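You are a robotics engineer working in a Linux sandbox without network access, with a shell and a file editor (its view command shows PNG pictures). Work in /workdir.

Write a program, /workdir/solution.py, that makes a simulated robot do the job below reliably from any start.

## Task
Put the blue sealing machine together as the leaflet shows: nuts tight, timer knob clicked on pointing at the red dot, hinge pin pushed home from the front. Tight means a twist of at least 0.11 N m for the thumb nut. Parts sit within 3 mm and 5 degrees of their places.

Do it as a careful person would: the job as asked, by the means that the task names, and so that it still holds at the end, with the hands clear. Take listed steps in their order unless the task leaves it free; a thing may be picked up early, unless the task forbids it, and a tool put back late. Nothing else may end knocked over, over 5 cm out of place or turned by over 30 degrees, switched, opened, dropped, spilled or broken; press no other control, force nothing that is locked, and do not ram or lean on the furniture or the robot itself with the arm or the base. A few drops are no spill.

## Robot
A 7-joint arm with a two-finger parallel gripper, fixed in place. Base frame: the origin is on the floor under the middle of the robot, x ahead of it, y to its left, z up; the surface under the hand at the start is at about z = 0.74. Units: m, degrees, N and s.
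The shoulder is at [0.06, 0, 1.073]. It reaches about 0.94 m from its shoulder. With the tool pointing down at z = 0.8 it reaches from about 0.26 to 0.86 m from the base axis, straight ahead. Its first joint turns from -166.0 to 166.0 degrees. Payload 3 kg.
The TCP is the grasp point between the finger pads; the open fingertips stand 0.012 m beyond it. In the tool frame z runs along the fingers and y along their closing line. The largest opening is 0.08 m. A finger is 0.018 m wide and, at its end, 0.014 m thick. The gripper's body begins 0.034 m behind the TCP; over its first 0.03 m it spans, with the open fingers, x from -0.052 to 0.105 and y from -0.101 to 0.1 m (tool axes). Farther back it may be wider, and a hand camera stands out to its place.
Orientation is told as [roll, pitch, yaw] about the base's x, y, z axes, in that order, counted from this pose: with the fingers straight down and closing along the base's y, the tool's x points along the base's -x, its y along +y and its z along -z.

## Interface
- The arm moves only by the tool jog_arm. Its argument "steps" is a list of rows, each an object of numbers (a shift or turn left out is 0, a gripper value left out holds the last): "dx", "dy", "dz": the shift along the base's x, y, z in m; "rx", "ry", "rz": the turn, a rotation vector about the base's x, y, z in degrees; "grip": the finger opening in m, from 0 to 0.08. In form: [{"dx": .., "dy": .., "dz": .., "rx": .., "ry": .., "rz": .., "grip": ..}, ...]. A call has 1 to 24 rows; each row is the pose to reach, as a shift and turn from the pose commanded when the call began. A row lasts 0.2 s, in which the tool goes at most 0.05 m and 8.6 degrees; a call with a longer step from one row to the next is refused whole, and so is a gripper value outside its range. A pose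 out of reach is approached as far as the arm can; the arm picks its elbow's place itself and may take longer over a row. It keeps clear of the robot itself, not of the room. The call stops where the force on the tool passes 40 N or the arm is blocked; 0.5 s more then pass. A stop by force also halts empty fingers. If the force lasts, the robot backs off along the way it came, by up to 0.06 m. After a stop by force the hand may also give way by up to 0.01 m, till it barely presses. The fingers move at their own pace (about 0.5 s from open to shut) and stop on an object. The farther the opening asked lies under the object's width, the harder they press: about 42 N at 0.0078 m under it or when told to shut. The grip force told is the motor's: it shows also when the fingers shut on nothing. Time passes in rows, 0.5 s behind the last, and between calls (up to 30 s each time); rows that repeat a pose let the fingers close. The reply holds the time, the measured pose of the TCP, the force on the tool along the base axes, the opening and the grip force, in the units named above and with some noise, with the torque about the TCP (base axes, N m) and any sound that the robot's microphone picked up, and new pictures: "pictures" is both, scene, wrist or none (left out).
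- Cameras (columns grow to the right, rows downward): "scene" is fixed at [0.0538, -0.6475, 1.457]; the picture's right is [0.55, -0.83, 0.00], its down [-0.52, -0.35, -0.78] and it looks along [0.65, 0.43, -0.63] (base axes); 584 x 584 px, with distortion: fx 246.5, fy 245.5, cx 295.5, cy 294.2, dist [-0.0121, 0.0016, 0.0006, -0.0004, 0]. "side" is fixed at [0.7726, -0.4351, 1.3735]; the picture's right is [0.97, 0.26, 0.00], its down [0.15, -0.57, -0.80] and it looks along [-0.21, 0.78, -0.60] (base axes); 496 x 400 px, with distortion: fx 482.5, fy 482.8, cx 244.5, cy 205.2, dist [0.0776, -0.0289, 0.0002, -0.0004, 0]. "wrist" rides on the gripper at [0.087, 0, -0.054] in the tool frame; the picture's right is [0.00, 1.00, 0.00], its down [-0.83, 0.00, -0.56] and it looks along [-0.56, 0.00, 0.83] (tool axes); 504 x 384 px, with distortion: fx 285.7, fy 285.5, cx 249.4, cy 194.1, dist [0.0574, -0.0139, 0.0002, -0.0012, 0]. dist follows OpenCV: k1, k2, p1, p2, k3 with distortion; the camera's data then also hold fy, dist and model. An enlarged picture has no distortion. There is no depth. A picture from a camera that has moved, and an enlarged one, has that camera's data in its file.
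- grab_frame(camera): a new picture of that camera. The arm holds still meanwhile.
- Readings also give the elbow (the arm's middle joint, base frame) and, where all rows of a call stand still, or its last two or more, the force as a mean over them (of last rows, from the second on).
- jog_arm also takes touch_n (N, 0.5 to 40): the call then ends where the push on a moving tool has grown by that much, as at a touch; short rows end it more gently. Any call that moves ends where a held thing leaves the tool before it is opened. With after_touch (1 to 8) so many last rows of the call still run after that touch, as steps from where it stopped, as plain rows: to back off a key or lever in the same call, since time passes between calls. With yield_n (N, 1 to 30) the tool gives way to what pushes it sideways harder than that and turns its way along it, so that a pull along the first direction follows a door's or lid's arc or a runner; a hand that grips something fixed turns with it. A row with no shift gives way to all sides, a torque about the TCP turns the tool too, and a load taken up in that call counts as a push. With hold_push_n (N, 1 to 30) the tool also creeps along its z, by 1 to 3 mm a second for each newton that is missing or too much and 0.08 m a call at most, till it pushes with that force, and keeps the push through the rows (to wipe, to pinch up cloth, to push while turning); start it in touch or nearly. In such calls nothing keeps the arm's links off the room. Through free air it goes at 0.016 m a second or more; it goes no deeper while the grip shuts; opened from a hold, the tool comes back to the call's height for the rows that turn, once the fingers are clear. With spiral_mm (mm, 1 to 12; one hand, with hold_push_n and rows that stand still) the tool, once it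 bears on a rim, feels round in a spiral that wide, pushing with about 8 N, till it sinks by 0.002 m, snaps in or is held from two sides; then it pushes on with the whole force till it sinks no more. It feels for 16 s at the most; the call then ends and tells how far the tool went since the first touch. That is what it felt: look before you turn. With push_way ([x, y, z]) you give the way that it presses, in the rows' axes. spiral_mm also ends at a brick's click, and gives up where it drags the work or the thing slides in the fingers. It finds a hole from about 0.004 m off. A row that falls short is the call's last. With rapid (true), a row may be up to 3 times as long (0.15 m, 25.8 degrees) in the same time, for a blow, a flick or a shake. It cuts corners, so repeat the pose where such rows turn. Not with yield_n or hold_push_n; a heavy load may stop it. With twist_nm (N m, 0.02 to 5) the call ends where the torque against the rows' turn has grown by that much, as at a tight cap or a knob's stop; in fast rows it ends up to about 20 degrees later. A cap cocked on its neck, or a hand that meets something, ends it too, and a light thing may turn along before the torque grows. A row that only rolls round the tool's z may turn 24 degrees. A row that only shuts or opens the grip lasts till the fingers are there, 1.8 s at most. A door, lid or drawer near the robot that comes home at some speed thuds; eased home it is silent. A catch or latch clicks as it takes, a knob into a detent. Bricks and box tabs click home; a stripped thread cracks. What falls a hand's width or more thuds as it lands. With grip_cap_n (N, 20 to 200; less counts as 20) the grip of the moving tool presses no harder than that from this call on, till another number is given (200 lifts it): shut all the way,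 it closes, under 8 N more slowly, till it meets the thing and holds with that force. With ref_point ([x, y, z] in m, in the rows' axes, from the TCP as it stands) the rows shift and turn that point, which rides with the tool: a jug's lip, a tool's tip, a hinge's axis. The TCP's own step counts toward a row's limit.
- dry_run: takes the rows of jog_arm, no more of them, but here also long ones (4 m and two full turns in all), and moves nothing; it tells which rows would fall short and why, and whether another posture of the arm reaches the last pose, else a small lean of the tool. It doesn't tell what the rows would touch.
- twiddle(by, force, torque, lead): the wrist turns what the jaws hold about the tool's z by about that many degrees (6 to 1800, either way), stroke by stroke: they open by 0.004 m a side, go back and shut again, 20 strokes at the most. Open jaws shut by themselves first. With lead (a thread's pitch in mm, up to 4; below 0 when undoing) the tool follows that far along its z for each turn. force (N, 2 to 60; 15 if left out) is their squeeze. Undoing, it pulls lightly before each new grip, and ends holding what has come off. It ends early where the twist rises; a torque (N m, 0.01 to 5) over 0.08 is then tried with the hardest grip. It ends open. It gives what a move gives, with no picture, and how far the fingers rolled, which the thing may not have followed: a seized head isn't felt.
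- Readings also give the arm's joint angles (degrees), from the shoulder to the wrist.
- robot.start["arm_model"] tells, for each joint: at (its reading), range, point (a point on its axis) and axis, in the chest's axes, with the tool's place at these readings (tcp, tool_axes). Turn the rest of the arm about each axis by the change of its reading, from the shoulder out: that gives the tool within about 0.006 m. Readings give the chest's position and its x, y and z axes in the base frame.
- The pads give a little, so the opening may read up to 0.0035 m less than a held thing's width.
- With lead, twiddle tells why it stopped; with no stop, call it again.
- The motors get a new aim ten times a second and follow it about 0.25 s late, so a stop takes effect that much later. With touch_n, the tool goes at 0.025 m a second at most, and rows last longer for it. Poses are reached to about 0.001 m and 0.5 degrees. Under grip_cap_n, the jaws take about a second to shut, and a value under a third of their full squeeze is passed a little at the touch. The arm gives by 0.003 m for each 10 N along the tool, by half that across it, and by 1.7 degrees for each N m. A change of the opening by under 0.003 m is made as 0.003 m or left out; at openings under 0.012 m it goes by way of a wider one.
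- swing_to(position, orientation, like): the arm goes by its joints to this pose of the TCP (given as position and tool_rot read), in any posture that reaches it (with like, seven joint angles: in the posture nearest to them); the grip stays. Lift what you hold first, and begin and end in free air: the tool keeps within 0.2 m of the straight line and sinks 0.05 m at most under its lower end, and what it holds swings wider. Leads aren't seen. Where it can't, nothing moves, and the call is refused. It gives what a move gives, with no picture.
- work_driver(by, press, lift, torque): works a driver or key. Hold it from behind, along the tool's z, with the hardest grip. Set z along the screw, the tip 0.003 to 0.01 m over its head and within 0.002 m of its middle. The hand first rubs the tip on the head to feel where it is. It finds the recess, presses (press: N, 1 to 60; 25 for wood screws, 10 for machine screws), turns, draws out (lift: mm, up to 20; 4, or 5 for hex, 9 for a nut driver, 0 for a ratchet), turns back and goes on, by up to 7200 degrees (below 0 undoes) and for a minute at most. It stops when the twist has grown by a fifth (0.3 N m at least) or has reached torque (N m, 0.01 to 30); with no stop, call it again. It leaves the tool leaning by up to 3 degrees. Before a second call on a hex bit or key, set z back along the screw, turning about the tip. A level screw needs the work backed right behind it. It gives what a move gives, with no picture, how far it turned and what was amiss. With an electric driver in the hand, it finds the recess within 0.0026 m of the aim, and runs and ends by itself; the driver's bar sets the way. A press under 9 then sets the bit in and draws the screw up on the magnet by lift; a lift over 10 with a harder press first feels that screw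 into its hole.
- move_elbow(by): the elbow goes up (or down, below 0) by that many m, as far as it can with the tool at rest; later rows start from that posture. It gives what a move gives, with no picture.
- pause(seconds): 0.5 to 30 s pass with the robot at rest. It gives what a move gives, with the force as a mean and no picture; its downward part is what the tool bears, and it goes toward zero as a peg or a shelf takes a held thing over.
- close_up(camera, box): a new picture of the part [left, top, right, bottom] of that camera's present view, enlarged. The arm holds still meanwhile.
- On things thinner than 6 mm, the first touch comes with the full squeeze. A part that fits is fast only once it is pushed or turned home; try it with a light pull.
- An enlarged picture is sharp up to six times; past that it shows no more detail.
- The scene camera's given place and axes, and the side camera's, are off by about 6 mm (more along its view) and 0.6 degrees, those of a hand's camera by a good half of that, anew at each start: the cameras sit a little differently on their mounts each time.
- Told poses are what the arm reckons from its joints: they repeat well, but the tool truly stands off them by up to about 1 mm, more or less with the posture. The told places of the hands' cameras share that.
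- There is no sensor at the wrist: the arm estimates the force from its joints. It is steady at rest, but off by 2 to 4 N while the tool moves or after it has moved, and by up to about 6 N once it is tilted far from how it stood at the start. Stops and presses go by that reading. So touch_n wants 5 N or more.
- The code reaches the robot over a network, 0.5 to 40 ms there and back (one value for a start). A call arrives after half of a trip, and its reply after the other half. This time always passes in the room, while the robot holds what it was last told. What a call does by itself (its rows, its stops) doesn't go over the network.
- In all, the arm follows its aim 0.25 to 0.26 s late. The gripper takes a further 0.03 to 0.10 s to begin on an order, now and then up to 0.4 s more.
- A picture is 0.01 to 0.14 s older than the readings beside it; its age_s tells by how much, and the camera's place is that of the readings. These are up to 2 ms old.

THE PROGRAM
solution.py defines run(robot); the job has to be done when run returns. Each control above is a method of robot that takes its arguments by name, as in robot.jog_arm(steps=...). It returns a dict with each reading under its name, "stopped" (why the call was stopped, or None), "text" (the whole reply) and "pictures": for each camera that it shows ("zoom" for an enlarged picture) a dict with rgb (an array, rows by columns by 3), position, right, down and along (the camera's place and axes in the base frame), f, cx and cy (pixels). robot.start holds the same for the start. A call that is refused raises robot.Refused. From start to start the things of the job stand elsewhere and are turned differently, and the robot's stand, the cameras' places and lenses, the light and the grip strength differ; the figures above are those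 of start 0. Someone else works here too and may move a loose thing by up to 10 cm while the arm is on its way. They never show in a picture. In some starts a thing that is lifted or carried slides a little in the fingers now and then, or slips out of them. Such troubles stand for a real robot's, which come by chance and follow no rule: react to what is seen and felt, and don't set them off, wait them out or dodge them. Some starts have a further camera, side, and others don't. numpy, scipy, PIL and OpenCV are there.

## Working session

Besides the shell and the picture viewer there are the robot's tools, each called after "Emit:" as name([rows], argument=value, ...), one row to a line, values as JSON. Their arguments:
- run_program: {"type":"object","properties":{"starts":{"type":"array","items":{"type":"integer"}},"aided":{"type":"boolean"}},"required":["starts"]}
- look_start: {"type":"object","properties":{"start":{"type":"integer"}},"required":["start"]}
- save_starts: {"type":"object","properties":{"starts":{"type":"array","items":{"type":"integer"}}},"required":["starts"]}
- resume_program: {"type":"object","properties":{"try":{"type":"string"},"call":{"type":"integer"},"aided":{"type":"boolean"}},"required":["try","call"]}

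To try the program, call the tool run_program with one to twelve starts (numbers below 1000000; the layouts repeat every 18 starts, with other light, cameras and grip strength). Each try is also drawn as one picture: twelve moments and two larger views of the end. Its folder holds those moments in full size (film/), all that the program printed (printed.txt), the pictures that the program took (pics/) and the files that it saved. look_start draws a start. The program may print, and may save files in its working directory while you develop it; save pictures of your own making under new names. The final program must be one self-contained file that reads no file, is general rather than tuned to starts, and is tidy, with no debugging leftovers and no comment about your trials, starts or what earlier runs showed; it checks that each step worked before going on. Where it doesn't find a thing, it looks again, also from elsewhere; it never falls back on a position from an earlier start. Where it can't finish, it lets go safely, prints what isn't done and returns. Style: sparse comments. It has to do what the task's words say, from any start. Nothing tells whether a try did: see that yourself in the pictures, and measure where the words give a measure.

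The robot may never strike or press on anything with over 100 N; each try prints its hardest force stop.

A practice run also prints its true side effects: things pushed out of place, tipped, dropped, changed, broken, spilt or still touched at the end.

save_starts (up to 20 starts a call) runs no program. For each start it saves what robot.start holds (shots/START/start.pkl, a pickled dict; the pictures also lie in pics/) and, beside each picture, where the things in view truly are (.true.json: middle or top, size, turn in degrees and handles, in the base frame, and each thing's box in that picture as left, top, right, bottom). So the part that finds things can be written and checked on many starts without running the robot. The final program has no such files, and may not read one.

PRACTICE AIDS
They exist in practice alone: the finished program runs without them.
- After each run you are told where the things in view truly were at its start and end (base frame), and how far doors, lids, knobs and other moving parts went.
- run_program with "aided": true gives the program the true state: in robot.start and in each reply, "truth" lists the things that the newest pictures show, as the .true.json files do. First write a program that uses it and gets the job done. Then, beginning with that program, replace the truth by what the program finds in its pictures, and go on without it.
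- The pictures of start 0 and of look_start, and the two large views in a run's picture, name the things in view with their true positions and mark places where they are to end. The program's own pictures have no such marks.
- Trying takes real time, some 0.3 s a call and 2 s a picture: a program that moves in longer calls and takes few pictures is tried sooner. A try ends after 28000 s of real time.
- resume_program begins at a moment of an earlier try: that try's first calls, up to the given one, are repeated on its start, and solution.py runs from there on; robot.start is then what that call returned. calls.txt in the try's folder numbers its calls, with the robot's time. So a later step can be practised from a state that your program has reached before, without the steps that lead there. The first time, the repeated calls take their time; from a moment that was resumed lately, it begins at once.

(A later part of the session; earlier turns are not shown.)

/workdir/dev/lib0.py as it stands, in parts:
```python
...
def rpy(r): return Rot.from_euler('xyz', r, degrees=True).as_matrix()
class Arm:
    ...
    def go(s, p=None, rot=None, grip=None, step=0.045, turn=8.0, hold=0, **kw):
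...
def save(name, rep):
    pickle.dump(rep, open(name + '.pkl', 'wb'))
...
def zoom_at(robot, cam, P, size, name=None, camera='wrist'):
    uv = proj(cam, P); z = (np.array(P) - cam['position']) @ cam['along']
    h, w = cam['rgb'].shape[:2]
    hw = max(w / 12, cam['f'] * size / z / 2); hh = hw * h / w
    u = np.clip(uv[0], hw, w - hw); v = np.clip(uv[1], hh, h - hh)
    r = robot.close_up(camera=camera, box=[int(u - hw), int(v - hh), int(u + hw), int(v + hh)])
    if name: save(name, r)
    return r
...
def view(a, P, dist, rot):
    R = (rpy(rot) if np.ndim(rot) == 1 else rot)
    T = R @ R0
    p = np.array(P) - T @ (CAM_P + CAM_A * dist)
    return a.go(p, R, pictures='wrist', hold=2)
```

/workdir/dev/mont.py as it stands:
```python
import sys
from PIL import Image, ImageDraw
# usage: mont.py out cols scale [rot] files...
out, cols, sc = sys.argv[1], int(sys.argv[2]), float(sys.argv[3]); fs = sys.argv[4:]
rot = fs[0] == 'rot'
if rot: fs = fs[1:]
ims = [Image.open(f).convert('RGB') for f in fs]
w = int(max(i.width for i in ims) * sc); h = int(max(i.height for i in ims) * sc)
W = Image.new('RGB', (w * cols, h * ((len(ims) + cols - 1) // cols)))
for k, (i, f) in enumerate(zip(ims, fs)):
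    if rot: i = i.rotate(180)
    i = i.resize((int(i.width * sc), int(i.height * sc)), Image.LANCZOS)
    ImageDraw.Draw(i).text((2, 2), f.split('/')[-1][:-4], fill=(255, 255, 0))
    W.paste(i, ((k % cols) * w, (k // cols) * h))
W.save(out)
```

View /workdir/pics/m.png

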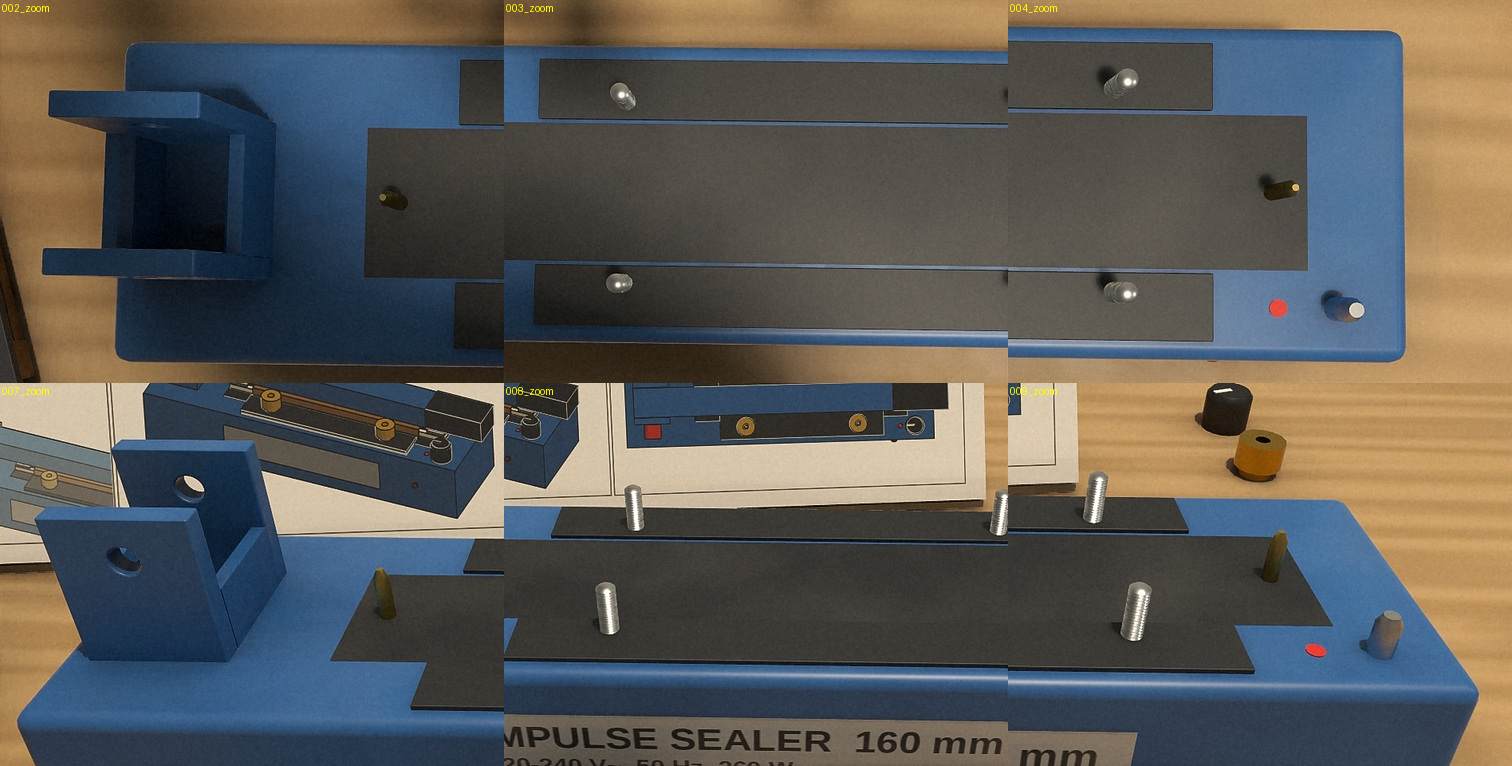

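View /workdir/pics/m2.png

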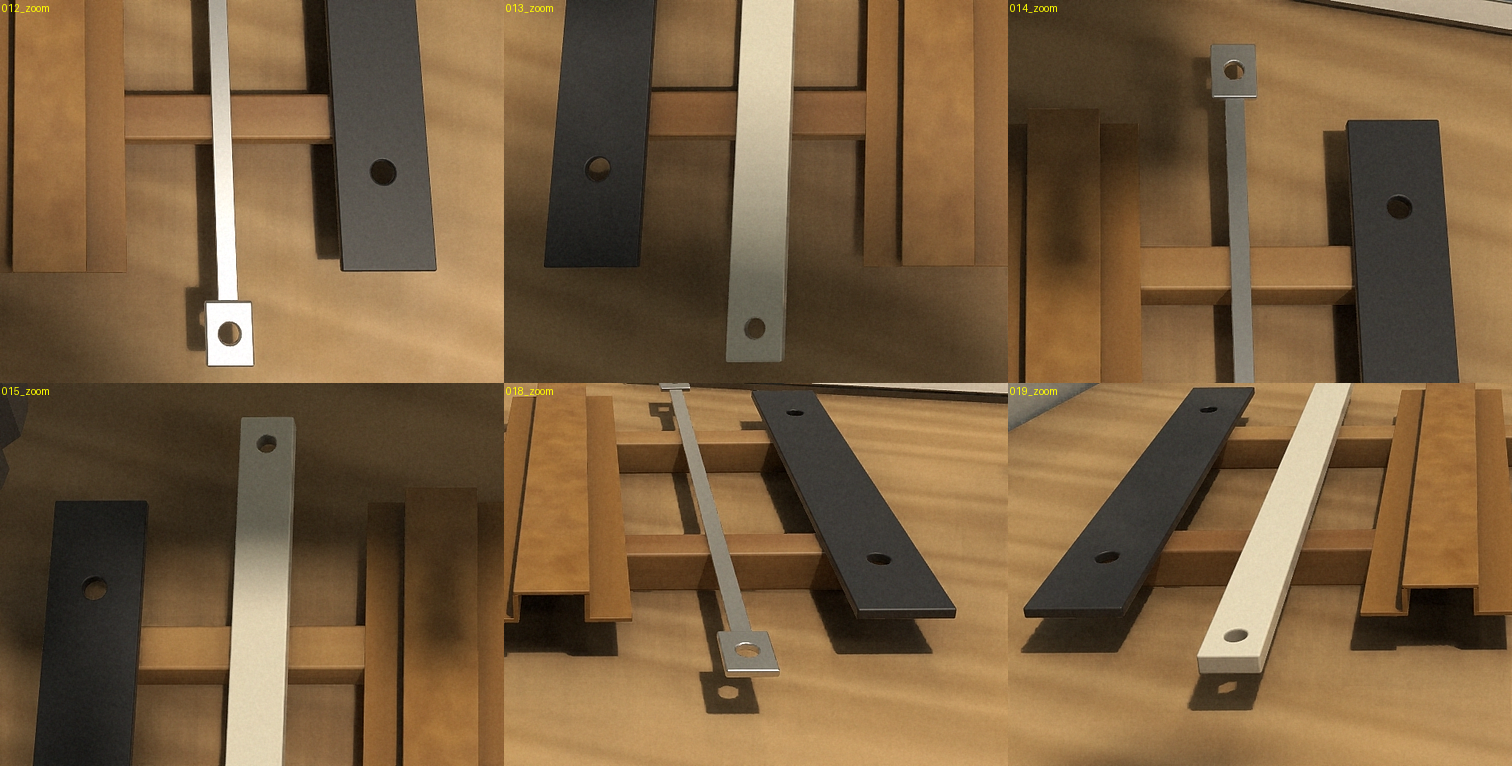

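View /workdir/pics/m3.png

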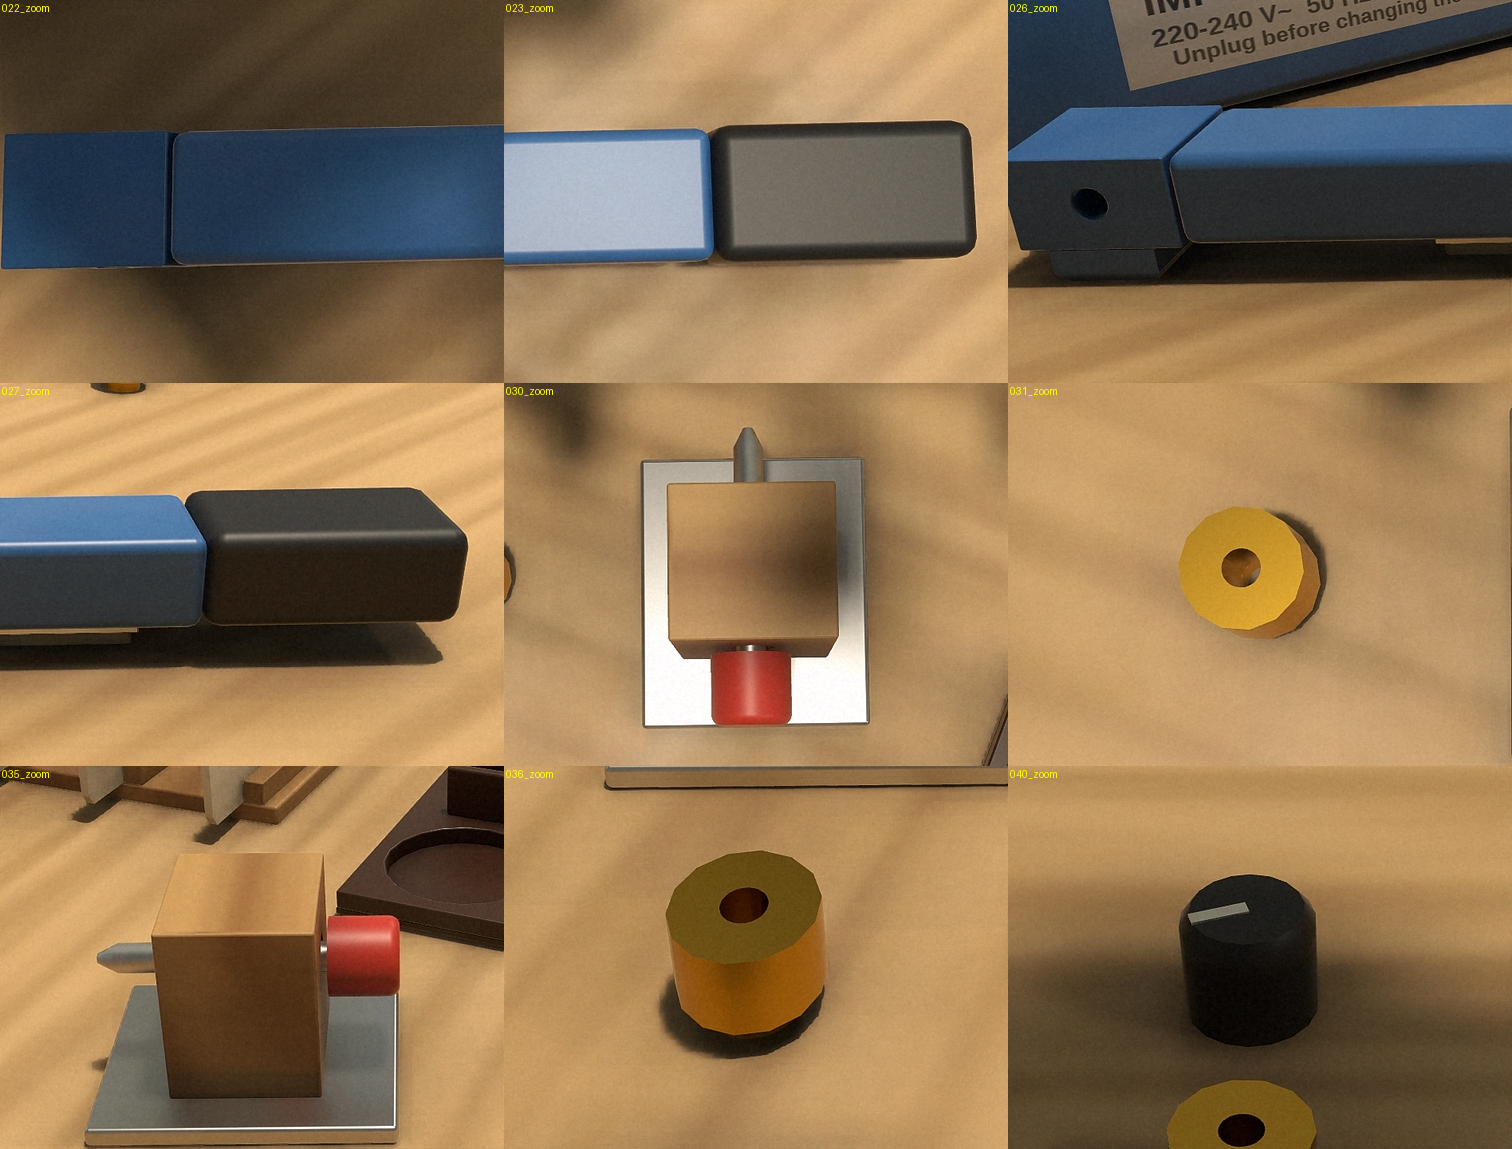

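```bash
cd /workdir && cat > dev/tri.py <<'EOF'
import sys; sys.path.insert(0,'dev')
from lib0 import *
D='runs/004_start4/'
def cam(n): return pickle.load(open(D+n+'.pkl','rb'))['pictures']['zoom']
def ray(n,x,y):
    c=cam(n); h,w=c['rgb'].shape[:2]; x%=504; y%=383
    u,v=w-1-x,h-1-y
    d=c['along']+c['right']*(u-c['cx'])/c['f']+c['down']*(v-c['cy'])/c['f']
    return c['position'],d/np.linalg.norm(d)
def tri(*obs):
    A=0;b=0
    for o in obs:
        p,d=ray(*o); M=np.eye(3)-np.outer(d,d); A=A+M; b=b+M@p
    return np.linalg.solve(A,b)
def onz(o,z):
    p,d=ray(*o); return p+d*(z-p[2])/d[2]
def loc(P,c,yaw): return np.round(rpy([0,0,yaw]).T@(P-np.array(c))*1000,1)
B=lambda P: loc(P,[0.709,0.1,0.74],-91)
t=lambda i,x,y:(f'basetop_{i}',x,y); f=lambda i,x,y:(f'basefront_{i}',x,y)
for nm,a,b in [('cheekF out L',t(0,42,274),f(0,36,520)),('cheekF out R',t(0,195,276),f(0,190,522)),('cheekF in R',t(0,196,251),f(0,198,508)),
 ('cheekB in L',t(0,49,116),f(0,111,450)),('cheekB out R',t(0,198,93),f(0,254,441)),('wall top B',t(0,245,136),f(0,278,527)),('wall top B in',t(0,229,135),f(0,259,527)),
 ('bed LF',t(0,365,276),f(0,331,660)),('bed LB',t(0,368,128),f(0,369,575)),('peg L tip',t(0,383,197),f(0,380,569)),
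 ('strip LF',t(0,454,348),f(0,411,706)),('stripB L in',t(0,460,123),f(0,464,570)),('stripB L out',t(0,461,60),f(0,474,539)),
 ('stud LF top',t(1,616,283),f(1,606,585)),('stud LB top',t(1,620,93),f(1,633,486)),('stud RF top',t(2,1128,292),f(2,1140,584)),('stud RB top',t(2,1128,79),f(2,1098,474)),
 ('peg R tip',t(2,1296,187),f(2,1283,532)),('bed RF',t(2,1307,270),f(2,1332,626)),('strip RF',t(2,1213,341),f(2,1254,670)),('strip RF in',t(2,1213,274),f(2,1235,626)),
 ('dot',t(2,1278,308),f(2,1316,650)),('shaft top',t(2,1357,310),f(2,1392,616))]:
    print(nm,B(tri(a,b)))
for p in [t(0,125,60),t(0,116,340),t(0,300,44),t(0,300,364),t(2,1404,200),t(2,1300,29),t(2,1300,361)]: print(B(onz(p,0.793)))
S=lambda P: loc(P,[0.679,0.411,0.74],16)
t=lambda i,x,y:(f'resttop_{i}',x,y); f=lambda i,x,y:(f'restfront_{i}',x,y)
for nm,a,b in [('plate c1',t(0,341,270),f(0,859,610)),('plate c2',t(0,436,270),f(0,956,609)),('plate hole',t(0,383,172),f(0,879,559)),
 ('wire c1',t(0,207,365),f(0,727,671)),('wire c2',t(0,254,365),f(0,779,670)),('wire c3',t(0,252,301),f(0,767,631)),('wire hole',t(0,230,333),f(0,747,649)),('wire n1',t(0,218,300),f(0,731,631)),('wire n2',t(0,238,300),f(0,750,631)),
 ('cover top c1',t(0,13,271),f(0,513,592)),('cover top c2',t(0,86,271),f(0,588,591)),('cover fl',t(0,126,272),f(0,631,619)),
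 ('bar c1',t(1,727,361),f(1,1198,657)),('bar c2',t(1,783,361),f(1,1258,657)),('bar hole',t(1,755,328),f(1,1236,635)),('rail',t(0,331,138),f(0,823,554)),('rail2',t(0,329,95),f(0,814,535))]:
    print(nm,S(tri(a,b)))
A=lambda P: loc(P,[0.513,0.088,0.74],-131)
t=lambda i,x,y:(f'armtop_{i}',x,y); f=lambda i,x,y:(f'armfront_{i}',x,y)
print('arm blk',A(tri(t(0,166,264),f(0,1162,158))),A(tri(t(0,166,131),f(0,1221,106))))
for p in [t(0,2,268),t(0,5,135),t(1,714,195),t(1,974,190),t(1,850,123),t(1,850,259),t(1,600,130),t(1,600,263)]: print(A(onz(p,0.769)))
def ony(o,y):
    p,d=ray(*o); p=A(p); d=rpy([0,0,-131]).T@d; return np.round(p+d*(y-p[1])/d[1],1)
y0=A(tri(t(0,166,264),f(0,1162,158)))[1]
for nm,p in [('hole',f(0,1089,203)),('hole l',f(0,1071,203)),('blk bot L',f(0,1021,249)),('blk bot R',f(0,1177,246)),('lug top L',f(0,1051,252)),('lug bot L',f(0,1064,279)),('lug bot R',f(0,1157,276)),('pad L',f(0,1436,240)),('pad R',f(1,137,628)),('grip bot',f(1,300,624))]: print(nm,ony(p,y0))
Pn=lambda P: loc(P,[0.593,-0.178,0.74],21)
t=lambda i,x,y:(f'pintop_{i}',x,y); f=lambda i,x,y:(f'pinside_{i}',x,y)
for nm,a,b in [('tip',t(0,748,428),f(0,97,958)),('blk far L',t(0,668,484),f(0,152,937)),('blk near L',t(0,669,639),f(0,327,935)),('blk near R',t(0,838,636),f(0,323,854)),('plate far L',t(0,642,461),f(0,86,1131)),('plate near L',t(0,644,727),f(0,397,1129)),('head end',t(0,752,724),f(0,400,955)),('head in',t(0,752,652),f(0,329,955))]:
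    print(nm,Pn(tri(a,b)))
EOF
python3 dev/tri.py
```

```text
cheekF out L [-141.4  -21.9   97.1]
cheekF out R [-107.7  -21.8   97. ]
cheekF in R [-107.8  -16.4   97.4]
cheekB in L [-141.6   12.9   97. ]
cheekB out R [-108.5   18.5   97.2]
wall top B [-106.3   12.5   76.4]
wall top B in [-110.8   12.7   76.1]
bed LF [-84.  -20.7  58.9]
bed LB [-85.2  17.5  58.5]
peg L tip [-75.4  -1.5  72.6]
strip LF [-60.3 -38.7  60. ]
stripB L in [-60.5  19.1  59.5]
stripB L out [-60.9  35.5  59.5]
stud LF top [-35.5 -26.9  74. ]
stud LB top [-35.6  23.2  74.1]
stud RF top [ 73.  -26.3  74. ]
stud RB top [72.8 24.  73.4]
peg R tip [113.1  -0.8  71.9]
bed RF [121.6 -20.1  58.4]
strip RF [ 97.8 -38.1  59.6]
strip RF in [ 98.2 -21.6  59. ]
dot [114.4 -29.7  58.8]
shaft top [128.8 -29.7  68.7]
[-151.3   35.7   53. ]
[-150.8  -38.4   53. ]
[-105.    40.7   53. ]
[-102.2  -43.9   53. ]
[149.5  -1.9  53. ]
[123.1  41.7  53. ]
[123.  -43.3  53. ]
plate c1 [-80.6 -71.3  15.5]
plate c2 [-80.9 -94.9  15.5]
plate hole [-56.2 -83.6  15.5]
wire c1 [-103.   -36.6   14.7]
wire c2 [-103.1  -48.    14.9]
wire c3 [-87.8 -48.3  14.8]
wire hole [-95.4 -42.4  15.1]
wire n1 [-87.4 -39.9  14.7]
wire n2 [-87.5 -44.6  14.7]
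cover top c1 [-79.6  11.   21.4]
cover top c2 [-79.9  -6.9  21.5]
cover fl [-80.3 -17.1  13.8]
bar c1 [-102.    54.3   17.8]
bar c2 [-102.3   40.9   17.7]
bar hole [-94.3  47.6  18.1]
rail [-46.9 -71.5  12.1]
rail2 [-35.5 -71.8  11.9]
arm blk [-118.7  -16.    30.2] [-119.2   11.3   30. ]
[-152.7  -16.1   29. ]
[-152.8   11.2   29. ]
[97.5 -2.4 29. ]
[151.7  -2.4  29. ]
[126.5  12.1  29. ]
[125.2 -16.2  29. ]
[74.2 11.7 29. ]
[ 73.3 -16.   29. ]
hole [-135.9  -16.    20.4]
hole l [-139.6  -16.    20.5]
blk bot L [-152.5  -16.    10. ]
blk bot R [-120.1  -16.    10. ]
lug top L [-146.5  -16.     9.2]
lug bot L [-145.4  -16.     2.7]
lug bot R [-125.8  -16.     3. ]
pad L [-66.3 -16.   10.2]
pad R [ 82.4 -16.    9.9]
grip bot [116.6 -16.   10.1]
tip [29.4  0.4 27.2]
blk far L [14.6 15.5 41.3]
blk near L [-16.   15.7  41.5]
blk near R [-14.8 -15.8  41.3]
plate far L [29.4 24.1  3.7]
plate near L [-29.5  24.3   3.3]
head end [-30.4   0.6  27.1]
head in [-16.2   0.4  27.2]
```

```bash
cd /workdir && cat dev/lib0.py > solution.py; cat >> solution.py <<'EOF'
def run(robot):
    a = Arm(robot)
    def fr(c, yaw):
        R = rpy([0, 0, yaw]); return lambda *v: np.array(c) + R @ np.array(v)
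    B = fr([0.491, 0.127, 0.74], 84)
    def rep(nm, r): print(nm, np.round((np.array(r['position']) - a.p) * 1000, 1), np.round(Rot.from_matrix(rpy(r['tool_rot']) @ a.R.T).as_rotvec(degrees=True), 2), r['wrist_force'], r['joint angles'], r['t'])
    a.go([0.38, -0.1, 0.86], [0, 0, 0])
    for g in (0.08, 0.05, 0.02, 0.0):
        r = a.go(grip=g, hold=4, pictures='wrist'); save(f'f{int(g*1000)}', r); print(r['grip_width'], r['finger_force'])
        for s in (-1, 1):
            if g or s > 0: zoom_at(robot, r['pictures']['wrist'], a.p + [0, s * (g / 2 + (0.007 if g else 0)), 0], 0.05, f'f{int(g*1000)}_{s}')
    a.go([0.42, 0.0, 0.95], grip=0.08)
    k = 0
    for yaw, pitch, dist in [(-80, 0, .22), (-45, 0, .25), (0, 0, .22), (0, 30, .25), (45, 15, .22), (90, 0, .22), (135, 0, .25), (180, 0, .22), (180, -20, .25), (180, 25, .22)]:
        r = view(a, B(0, 0, 0.06), dist, [0, pitch, yaw]); save(f'b{k}', r); rep(k, r)
        for i, x in enumerate((-0.09, 0.085)): zoom_at(robot, r['pictures']['wrist'], B(x, 0, 0.07), 0.15, f'b{k}_{i}')
        k += 1
    a.go([0.6, 0.1, 0.95], [0, 0, 90])
    r = a.go([0.76, 0.1, 0.85], [0, 0, 90]); rep('far', r)
    for d in [(1, 0, 0), (-.3, 0, 0), (-.3, 0, 0), (-.3, 0, 0), (0, .3, 0), (0, .3, 0), (0, -.3, 0), (0, 0, .3), (0, 0, .3), (0, 0, -.3), (0, 0, 5), (0, 0, -5)]:
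        r = a.go(a.p + np.array(d) / 1000); rep(d, r)
    r = robot.pause(seconds=2); rep('pause', r)
    print(r['text'], list(r))
    print(robot.dry_run(steps=[dict(dx=0.09), dict(dx=0.1), dict(dx=0.11), dict(dx=0.14)]))
EOF
```

```text
(no output)
```

Emit:
run_program(starts=[3], aided=true)

```text
start 3: the program ran to its end; ended at 50 s after 59 calls; force stops 0; side effects: none; picture: runs/005_start3/film.png
truly, at the start (base frame, m): sealer base middle [0.491, 0.127, 0.788], turned 84.0 degrees; insulating bar middle [0.652, 0.52, 0.754], turned -14.0 degrees; heating wire middle [0.629, 0.431, 0.753], turned -14.0 degrees; wire cover middle [0.64, 0.475, 0.756], turned -14.0 degrees; clamp plate middle [0.663, 0.561, 0.753], turned -14.0 degrees; clamp plate middle [0.619, 0.392, 0.753], turned -14.0 degrees; pressing arm middle [0.753, 0.168, 0.755], turned -111.0 degrees; hinge pin middle [0.615, 0.004, 0.767], turned -72.0 degrees; thumb nut middle [0.654, 0.08, 0.747], turned 65.0 degrees; thumb nut middle [0.687, -0.069, 0.747], turned 78.0 degrees; thumb nut middle [0.737, -0.012, 0.747], turned 21.0 degrees; thumb nut middle [0.855, -0.072, 0.747], turned 123.0 degrees; timer knob middle [0.891, -0.029, 0.748], turned -171.0 degrees; parts rest middle [0.641, 0.476, 0.746], turned -104.0 degrees
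truly, at the end (base frame, m): sealer base middle [0.491, 0.127, 0.788], turned 84.0 degrees; insulating bar middle [0.652, 0.52, 0.754], turned -14.0 degrees; heating wire middle [0.629, 0.431, 0.753], turned -14.0 degrees; wire cover middle [0.64, 0.475, 0.756], turned -14.0 degrees; clamp plate middle [0.663, 0.561, 0.753], turned -14.0 degrees; clamp plate middle [0.619, 0.392, 0.753], turned -14.0 degrees; pressing arm middle [0.753, 0.168, 0.755], turned -111.0 degrees; hinge pin middle [0.615, 0.004, 0.767], turned -72.0 degrees; thumb nut middle [0.654, 0.08, 0.747], turned 65.0 degrees; thumb nut middle [0.687, -0.069, 0.747], turned 78.0 degrees; thumb nut middle [0.737, -0.012, 0.747], turned 21.0 degrees; thumb nut middle [0.855, -0.072, 0.747], turned 123.0 degrees; timer knob middle [0.891, -0.029, 0.748], turned -171.0 degrees; pin block middle [0.616, 0.004, 0.761], turned -72.0 degrees; sealer leaflet middle [0.975, 0.225, 0.873], turned -88.0 degrees; long divider middle [0.73, -0.216, 0.759], turned -90.0 degrees
ear posture reaches the last pose from here)', 'would fall short': 'row 3, 4 (row 3: the arm is stretched; short by 0.009 m and 0.0 degrees; no clear posture reaches the last pose from here)', 'truth': [{'name': 'sealer base', 'centre': [0.491, 0.127, 0.788], 'size': [0.3, 0.085, 0.097], 'yaw': 84.0, 'tilt': 0, 'foot_top_z': [0.74, 0.837]}, {'name': 'insulating bar', 'centre': [0.652, 0.52, 0.754], 'size': [0.206, 0.014, 0.005], 'yaw': -14.0, 'tilt': 0, 'foot_top_z': [0.752, 0.757]}, {'name': 'heating wire', 'centre': [0.629, 0.431, 0.753], 'size': [0.206, 0.012, 0.002], 'yaw': -14.0, 'tilt': 0, 'foot_top_z': [0.752, 0.754]}, {'name': 'wire cover', 'centre': [0.64, 0.475, 0.756], 'size': [0.16, 0.039, 0.009], 'yaw': -14.0, 'tilt': 0, 'foot_top_z':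 [0.752, 0.761]}, {'name': 'clamp plate', 'centre': [0.663, 0.561, 0.753], 'size': [0.16, 0.024, 0.003], 'yaw': -14.0, 'tilt': 0, 'foot_top_z': [0.752, 0.755]}, {'name': 'clamp plate', 'centre': [0.619, 0.392, 0.753], 'size': [0.16, 0.024, 0.003], 'yaw': -14.0, 'tilt': 0, 'foot_top_z': [0.752, 0.755]}, {'name': 'pressing arm', 'centre': [0.753, 0.168, 0.755], 'size': [0.307, 0.029, 0.031], 'yaw': -111.0, 'tilt': 0, 'foot_top_z': [0.74, 0.77]}, {'name': 'hinge pin', 'centre': [0.615, 0.004, 0.767], 'size': [0.016, 0.016, 0.06], 'yaw': -72.0, 'tilt': 90, 'foot_top_z': [0.757, 0.777]}, {'name': 'thumb nut', 'centre': [0.654, 0.08, 0.747], 'size': [0.018, 0.018, 0.015], 'yaw': 65.0, 'tilt': 0, 'foot_top_z': [0.74, 0.755]}, {'name': 'thumb nut', 'centre': [0.687, -0.069, 0.747], 'size': [0.018, 0.018, 0.015], 'yaw': 78.0, 'tilt': 0, 'foot_top_z': [0.74, 0.755]}, {'name': 'thumb nut', 'centre': [0.737, -0.012, 0.747], 'size': [0.018, 0.018, 0.015], 'yaw': 21.0, 'tilt': 0, 'foot_top_z': [0.74, 0.755]}, {'name': 'thumb nut', 'centre': [0.855, -0.072, 0.747], 'size': [0.018, 0.018, 0.015], 'yaw': 123.0, 'tilt': 0, 'foot_top_z': [0.74, 0.755]}, {'name': 'timer knob', 'centre': [0.891, -0.029, 0.748], 'size': [0.019, 0.019, 0.017], 'yaw': -171.0, 'tilt': 0, 'foot_top_z': [0.74, 0.757]}, {'name': 'pin block', 'centre': [0.616, 0.004, 0.761], 'size': [0.05, 0.06, 0.042], 'yaw': -72.0, 'tilt': 0, 'foot_top_z': [0.74, 0.782]}, {'name': 'sealer leaflet', 'centre': [0.975, 0.225, 0.873], 'size': [0.42, 0.193, 0.265], 'yaw': -88.0, 'tilt': 0, 'foot_top_z': [0.74, 1.005]}, {'name': 'long divider', 'centre': [0.73, -0.216, 0.759], 'size': [0.155, 0.002, 0.026], 'yaw': -90.0, 'tilt': 0, 'foot_top_z': [0.746, 0.772]}], 'pictures': {}}
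```

```bash
cd /workdir && cut -c1-420 runs/005_start3/printed.txt; cd runs/005_start3/pics; python3 /workdir/dev/mont.py /workdir/pics/m.png 3 1 002_wrist.png 005_wrist.png 008_wrist.png 011_wrist.png 010_zoom.png 012_zoom.png
```

```text
0.0801 0.0
0.05 0.0
0.0199 0.0
0.0 30.8
0 [-0.3  0.6 -0.1] [ 0.   0.  -0.1] [-0.6, 1.3, 3.8] [21.1, -2.3, -0.1, 145.3, -0.1, 37.1, 101.2] 14.3
1 [-0.4  0.2  0.3] [-0.  -0.  -0.1] [1.3, 1.1, 1.9] [23.4, -10.1, -0.7, 149.5, -0.2, 40.6, 68.0] 16.4
2 [ 0.3  0.1 -0.1] [ 0.   0.1 -0.2] [-1.0, 0.5, 0.7] [24.8, -8.5, -7.2, 152.4, -1.7, 36.1, 19.2] 18.6
3 [-0.4  0.2 -0. ] [-0.09  0.   -0.05] [-0.3, -0.6, 2.5] [26.8, 13.8, -14.7, 115.9, 9.4, 80.5, 7.7] 20.4
4 [-0.3  0.1  0.5] [-0.07  0.07  0.  ] [0.5, 0.1, 1.6] [29.2, 1.9, -10.6, 136.3, -7.6, 55.6, -21.4] 22.7
5 [-0.1 -0.2  0. ] [ 0.  -0.1  0.1] [-0.1, -0.2, 1.3] [26.4, -4.7, -14.7, 148.0, -2.0, 36.5, -76.7] 24.9
6 [-0.2 -0.3 -0. ] [-0.28 -0.14 -0.  ] [-0.6, 2.9, 2.5] [27.2, -2.1, -16.3, 140.3, -1.3, 41.7, -123.2] 27.2
7 [-0.3  0.1 -0.4] [-0.2 -0.   0. ] [-2.1, -1.0, 0.5] [28.8, 2.1, -13.4, 139.8, 0.5, 38.2, -165.1] 29.4
8 [0.3 0.1 0.3] [0.09 0.1  0.07] [0.9, 1.8, 2.4] [26.6, 21.7, -15.7, 109.7, 10.2, 69.5, -174.4] 31.1
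9 [0.2 0.5 0.1] [-0.18 -0.    0.02] [0.0, 0.2, 1.1] [16.6, -9.3, -6.4, 160.4, -52.4, 6.9, -119.0] 33.4
far [-0.2  0.5  0.3] [-0.   0.3  0.1] [0.1, 0.6, 1.3] [13.1, 43.3, -6.1, 87.9, 5.6, 49.4, -85.0] 38.1
(1, 0, 0) [ 0.   0.3 -0.4] [ 0.1 -0.   0. ] [-0.3, 0.2, 1.8] [13.1, 43.4, -6.0, 87.8, 5.6, 49.1, -85.0] 38.8
(-0.3, 0, 0) [ 0.3  0.2 -0.2] [ 0.1 -0.   0. ] [-0.4, 0.3, 1.9] [13.1, 43.4, -6.1, 87.8, 5.6, 49.1, -85.0] 39.6
(-0.3, 0, 0) [ 0.6  0.3 -0.2] [ 0.1 -0.   0. ] [-0.3, 0.3, 1.9] [13.1, 43.4, -6.0, 87.8, 5.6, 49.1, -85.0] 40.3
(-0.3, 0, 0) [ 0.3 -0.4 -0.2] [ 0.1 -0.   0. ] [0.2, 0.2, 1.1] [13.0, 43.3, -6.1, 88.0, 5.6, 49.0, -85.0] 41.1
(0, 0.3, 0) [-0.5 -0.1 -0.1] [ 0.  0. -0.] [1.5, -0.3, 0.3] [13.1, 43.2, -6.0, 88.2, 5.6, 48.9, -85.0] 41.8
(0, 0.3, 0) [ 0.1  0.2 -0.1] [ 0.  0. -0.] [1.0, -0.4, 1.7] [13.1, 43.3, -6.0, 88.0, 5.5, 49.1, -84.9] 42.5
(0, -0.3, 0) [0.2 0.5 0. ] [ 0.1 -0.   0. ] [1.0, -0.4, 1.6] [13.1, 43.3, -6.0, 88.0, 5.5, 49.0, -84.9] 43.3
(0, 0, 0.3) [ 0.2  0.5 -0.3] [ 0.1 -0.   0. ] [1.0, -0.3, 1.7] [13.1, 43.3, -6.0, 88.0, 5.5, 49.0, -84.9] 44.0
(0, 0, 0.3) [-0.4 -0.1  0.4] [ 0.1 -0.   0. ] [1.4, 1.2, 2.8] [13.1, 43.1, -6.0, 88.2, 5.5, 49.0, -85.0] 44.8
(0, 0, -0.3) [-0.4  0.   0.5] [ 0.1 -0.   0. ] [1.5, 1.2, 2.9] [13.1, 43.1, -6.0, 88.2, 5.5, 49.0, -85.0] 45.5
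(0, 0, 5) [-0.4  0.  -0.3] [ 0.  0. -0.] [2.1, -0.7, 2.2] [13.1, 42.7, -6.0, 88.3, 5.5, 49.4, -84.9] 46.3
(0, 0, -5) [-0.2 -0.1  0.3] [ 0.1 -0.   0. ] [0.9, 0.1, 1.7] [13.0, 43.1, -6.0, 88.2, 5.5, 49.0, -84.9] 47.0
pause [-0.3  0.  -0.1] [ 0.1 -0.   0. ] [0.8, 0.0, 1.6] [13.0, 43.1, -6.0, 88.2, 5.5, 49.0, -84.9] 49.6
t: 49.6
position: [0.7598, 0.1003, 0.8502]
tool_rot: [0.0, -0.1, 90.0]
wrist_force: [0.8, 0.0, 1.6]
mean force: [0.8, 0.07, 1.59]
torque: [-0.03, 0.02, -0.04]
grip_width: 0.0801
finger_force: 0.0
joint angles: [13.0, 43.1, -6.0, 88.2, 5.5, 49.0, -84.9]
elbow: [0.3311, 0.054, 1.2481]
chest position: [0.0002, 0.0002, 1.0728]
chest axes: [[1.0, 0.0, 0.0], [0.0, 1.0, 0.0], [0.0, 0.0, 1.0]] ['stopped', 'text', 't', 'position', 'tool_rot', 'wrist_force', 'mean force', 'torque', 'grip_width', 'finger_force', 'joint angles', 'elbow', 'chest position', 'chest axes', 'truth', 'pictures']
{'stopped': None, 'text': 'would fall short: row 3, 4 (row 3: the arm is stretched; short by 0.009 m and 0.0 degrees; no clear posture reaches the last pose from here)', 'would fall short': 'row 3, 4 (row 3: the arm is stretched; short by 0.009 m and 0.0 degrees; no clear posture reaches the last pose from here)', 'truth': [{'name': 'sealer base', 'centre': [0.491, 0.127, 0.788], 'size': [0.3, 0.085, 0.097], 'yaw': 8Traceback (most recent call last):
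  File "/workdir/dev/mont.py", line 7, in <module>
    ims = [Image.open(f).convert('RGB') for f in fs]
           ~~~~~~~~~~^^^
    fp = builtins.open(filename, "rb")
FileNotFoundError: [Errno 2] No such file or directory: '008_wrist.png'
```

View /workdir/pics/m.png

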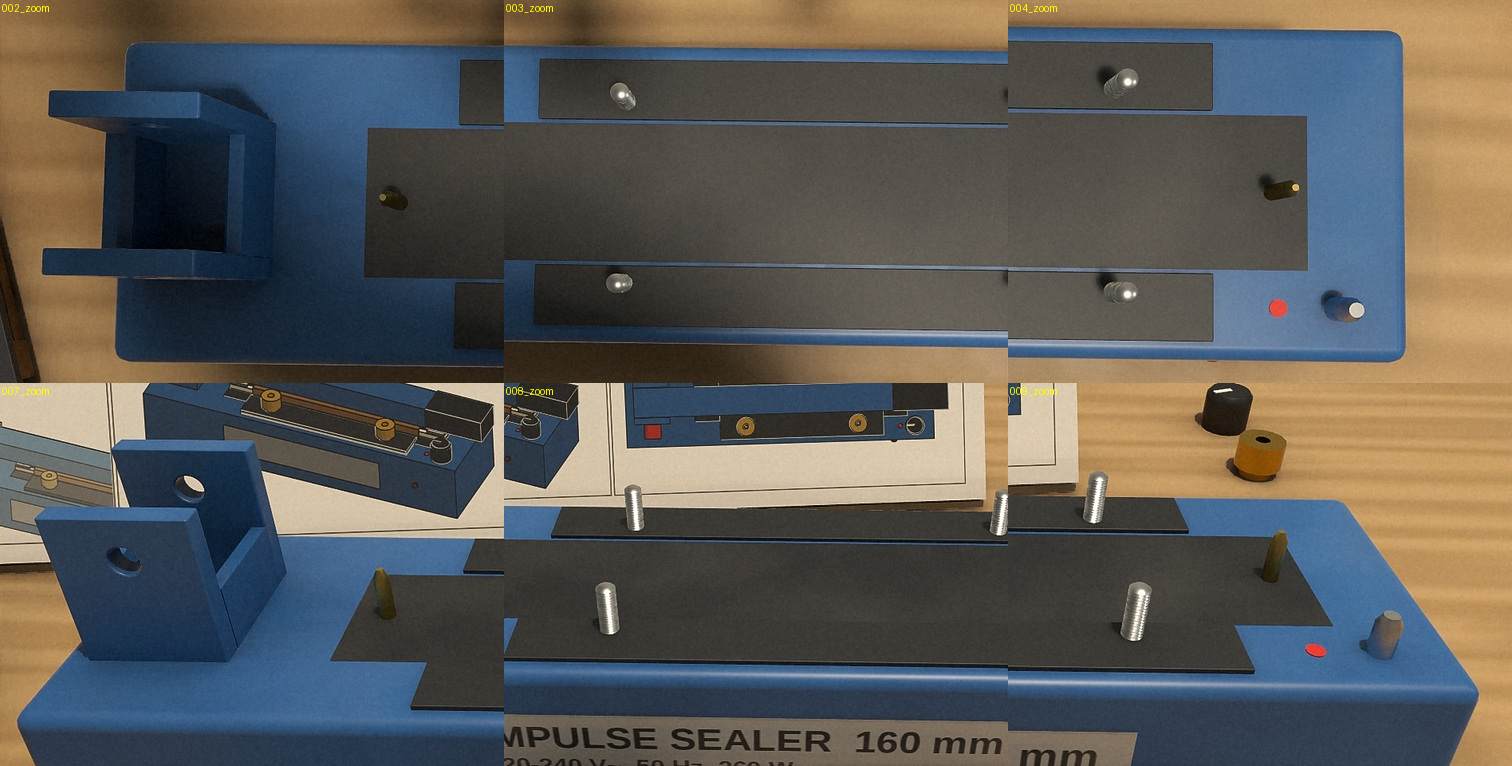

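```bash
cd /workdir/runs/005_start3/pics; python3 /workdir/dev/mont.py /workdir/pics/m.png 3 1 $(ls *wrist.png | sed -n '2p;4,5p') $(ls *zoom.png | sed -n '2p;6,7p')
```

```text
(no output)
```

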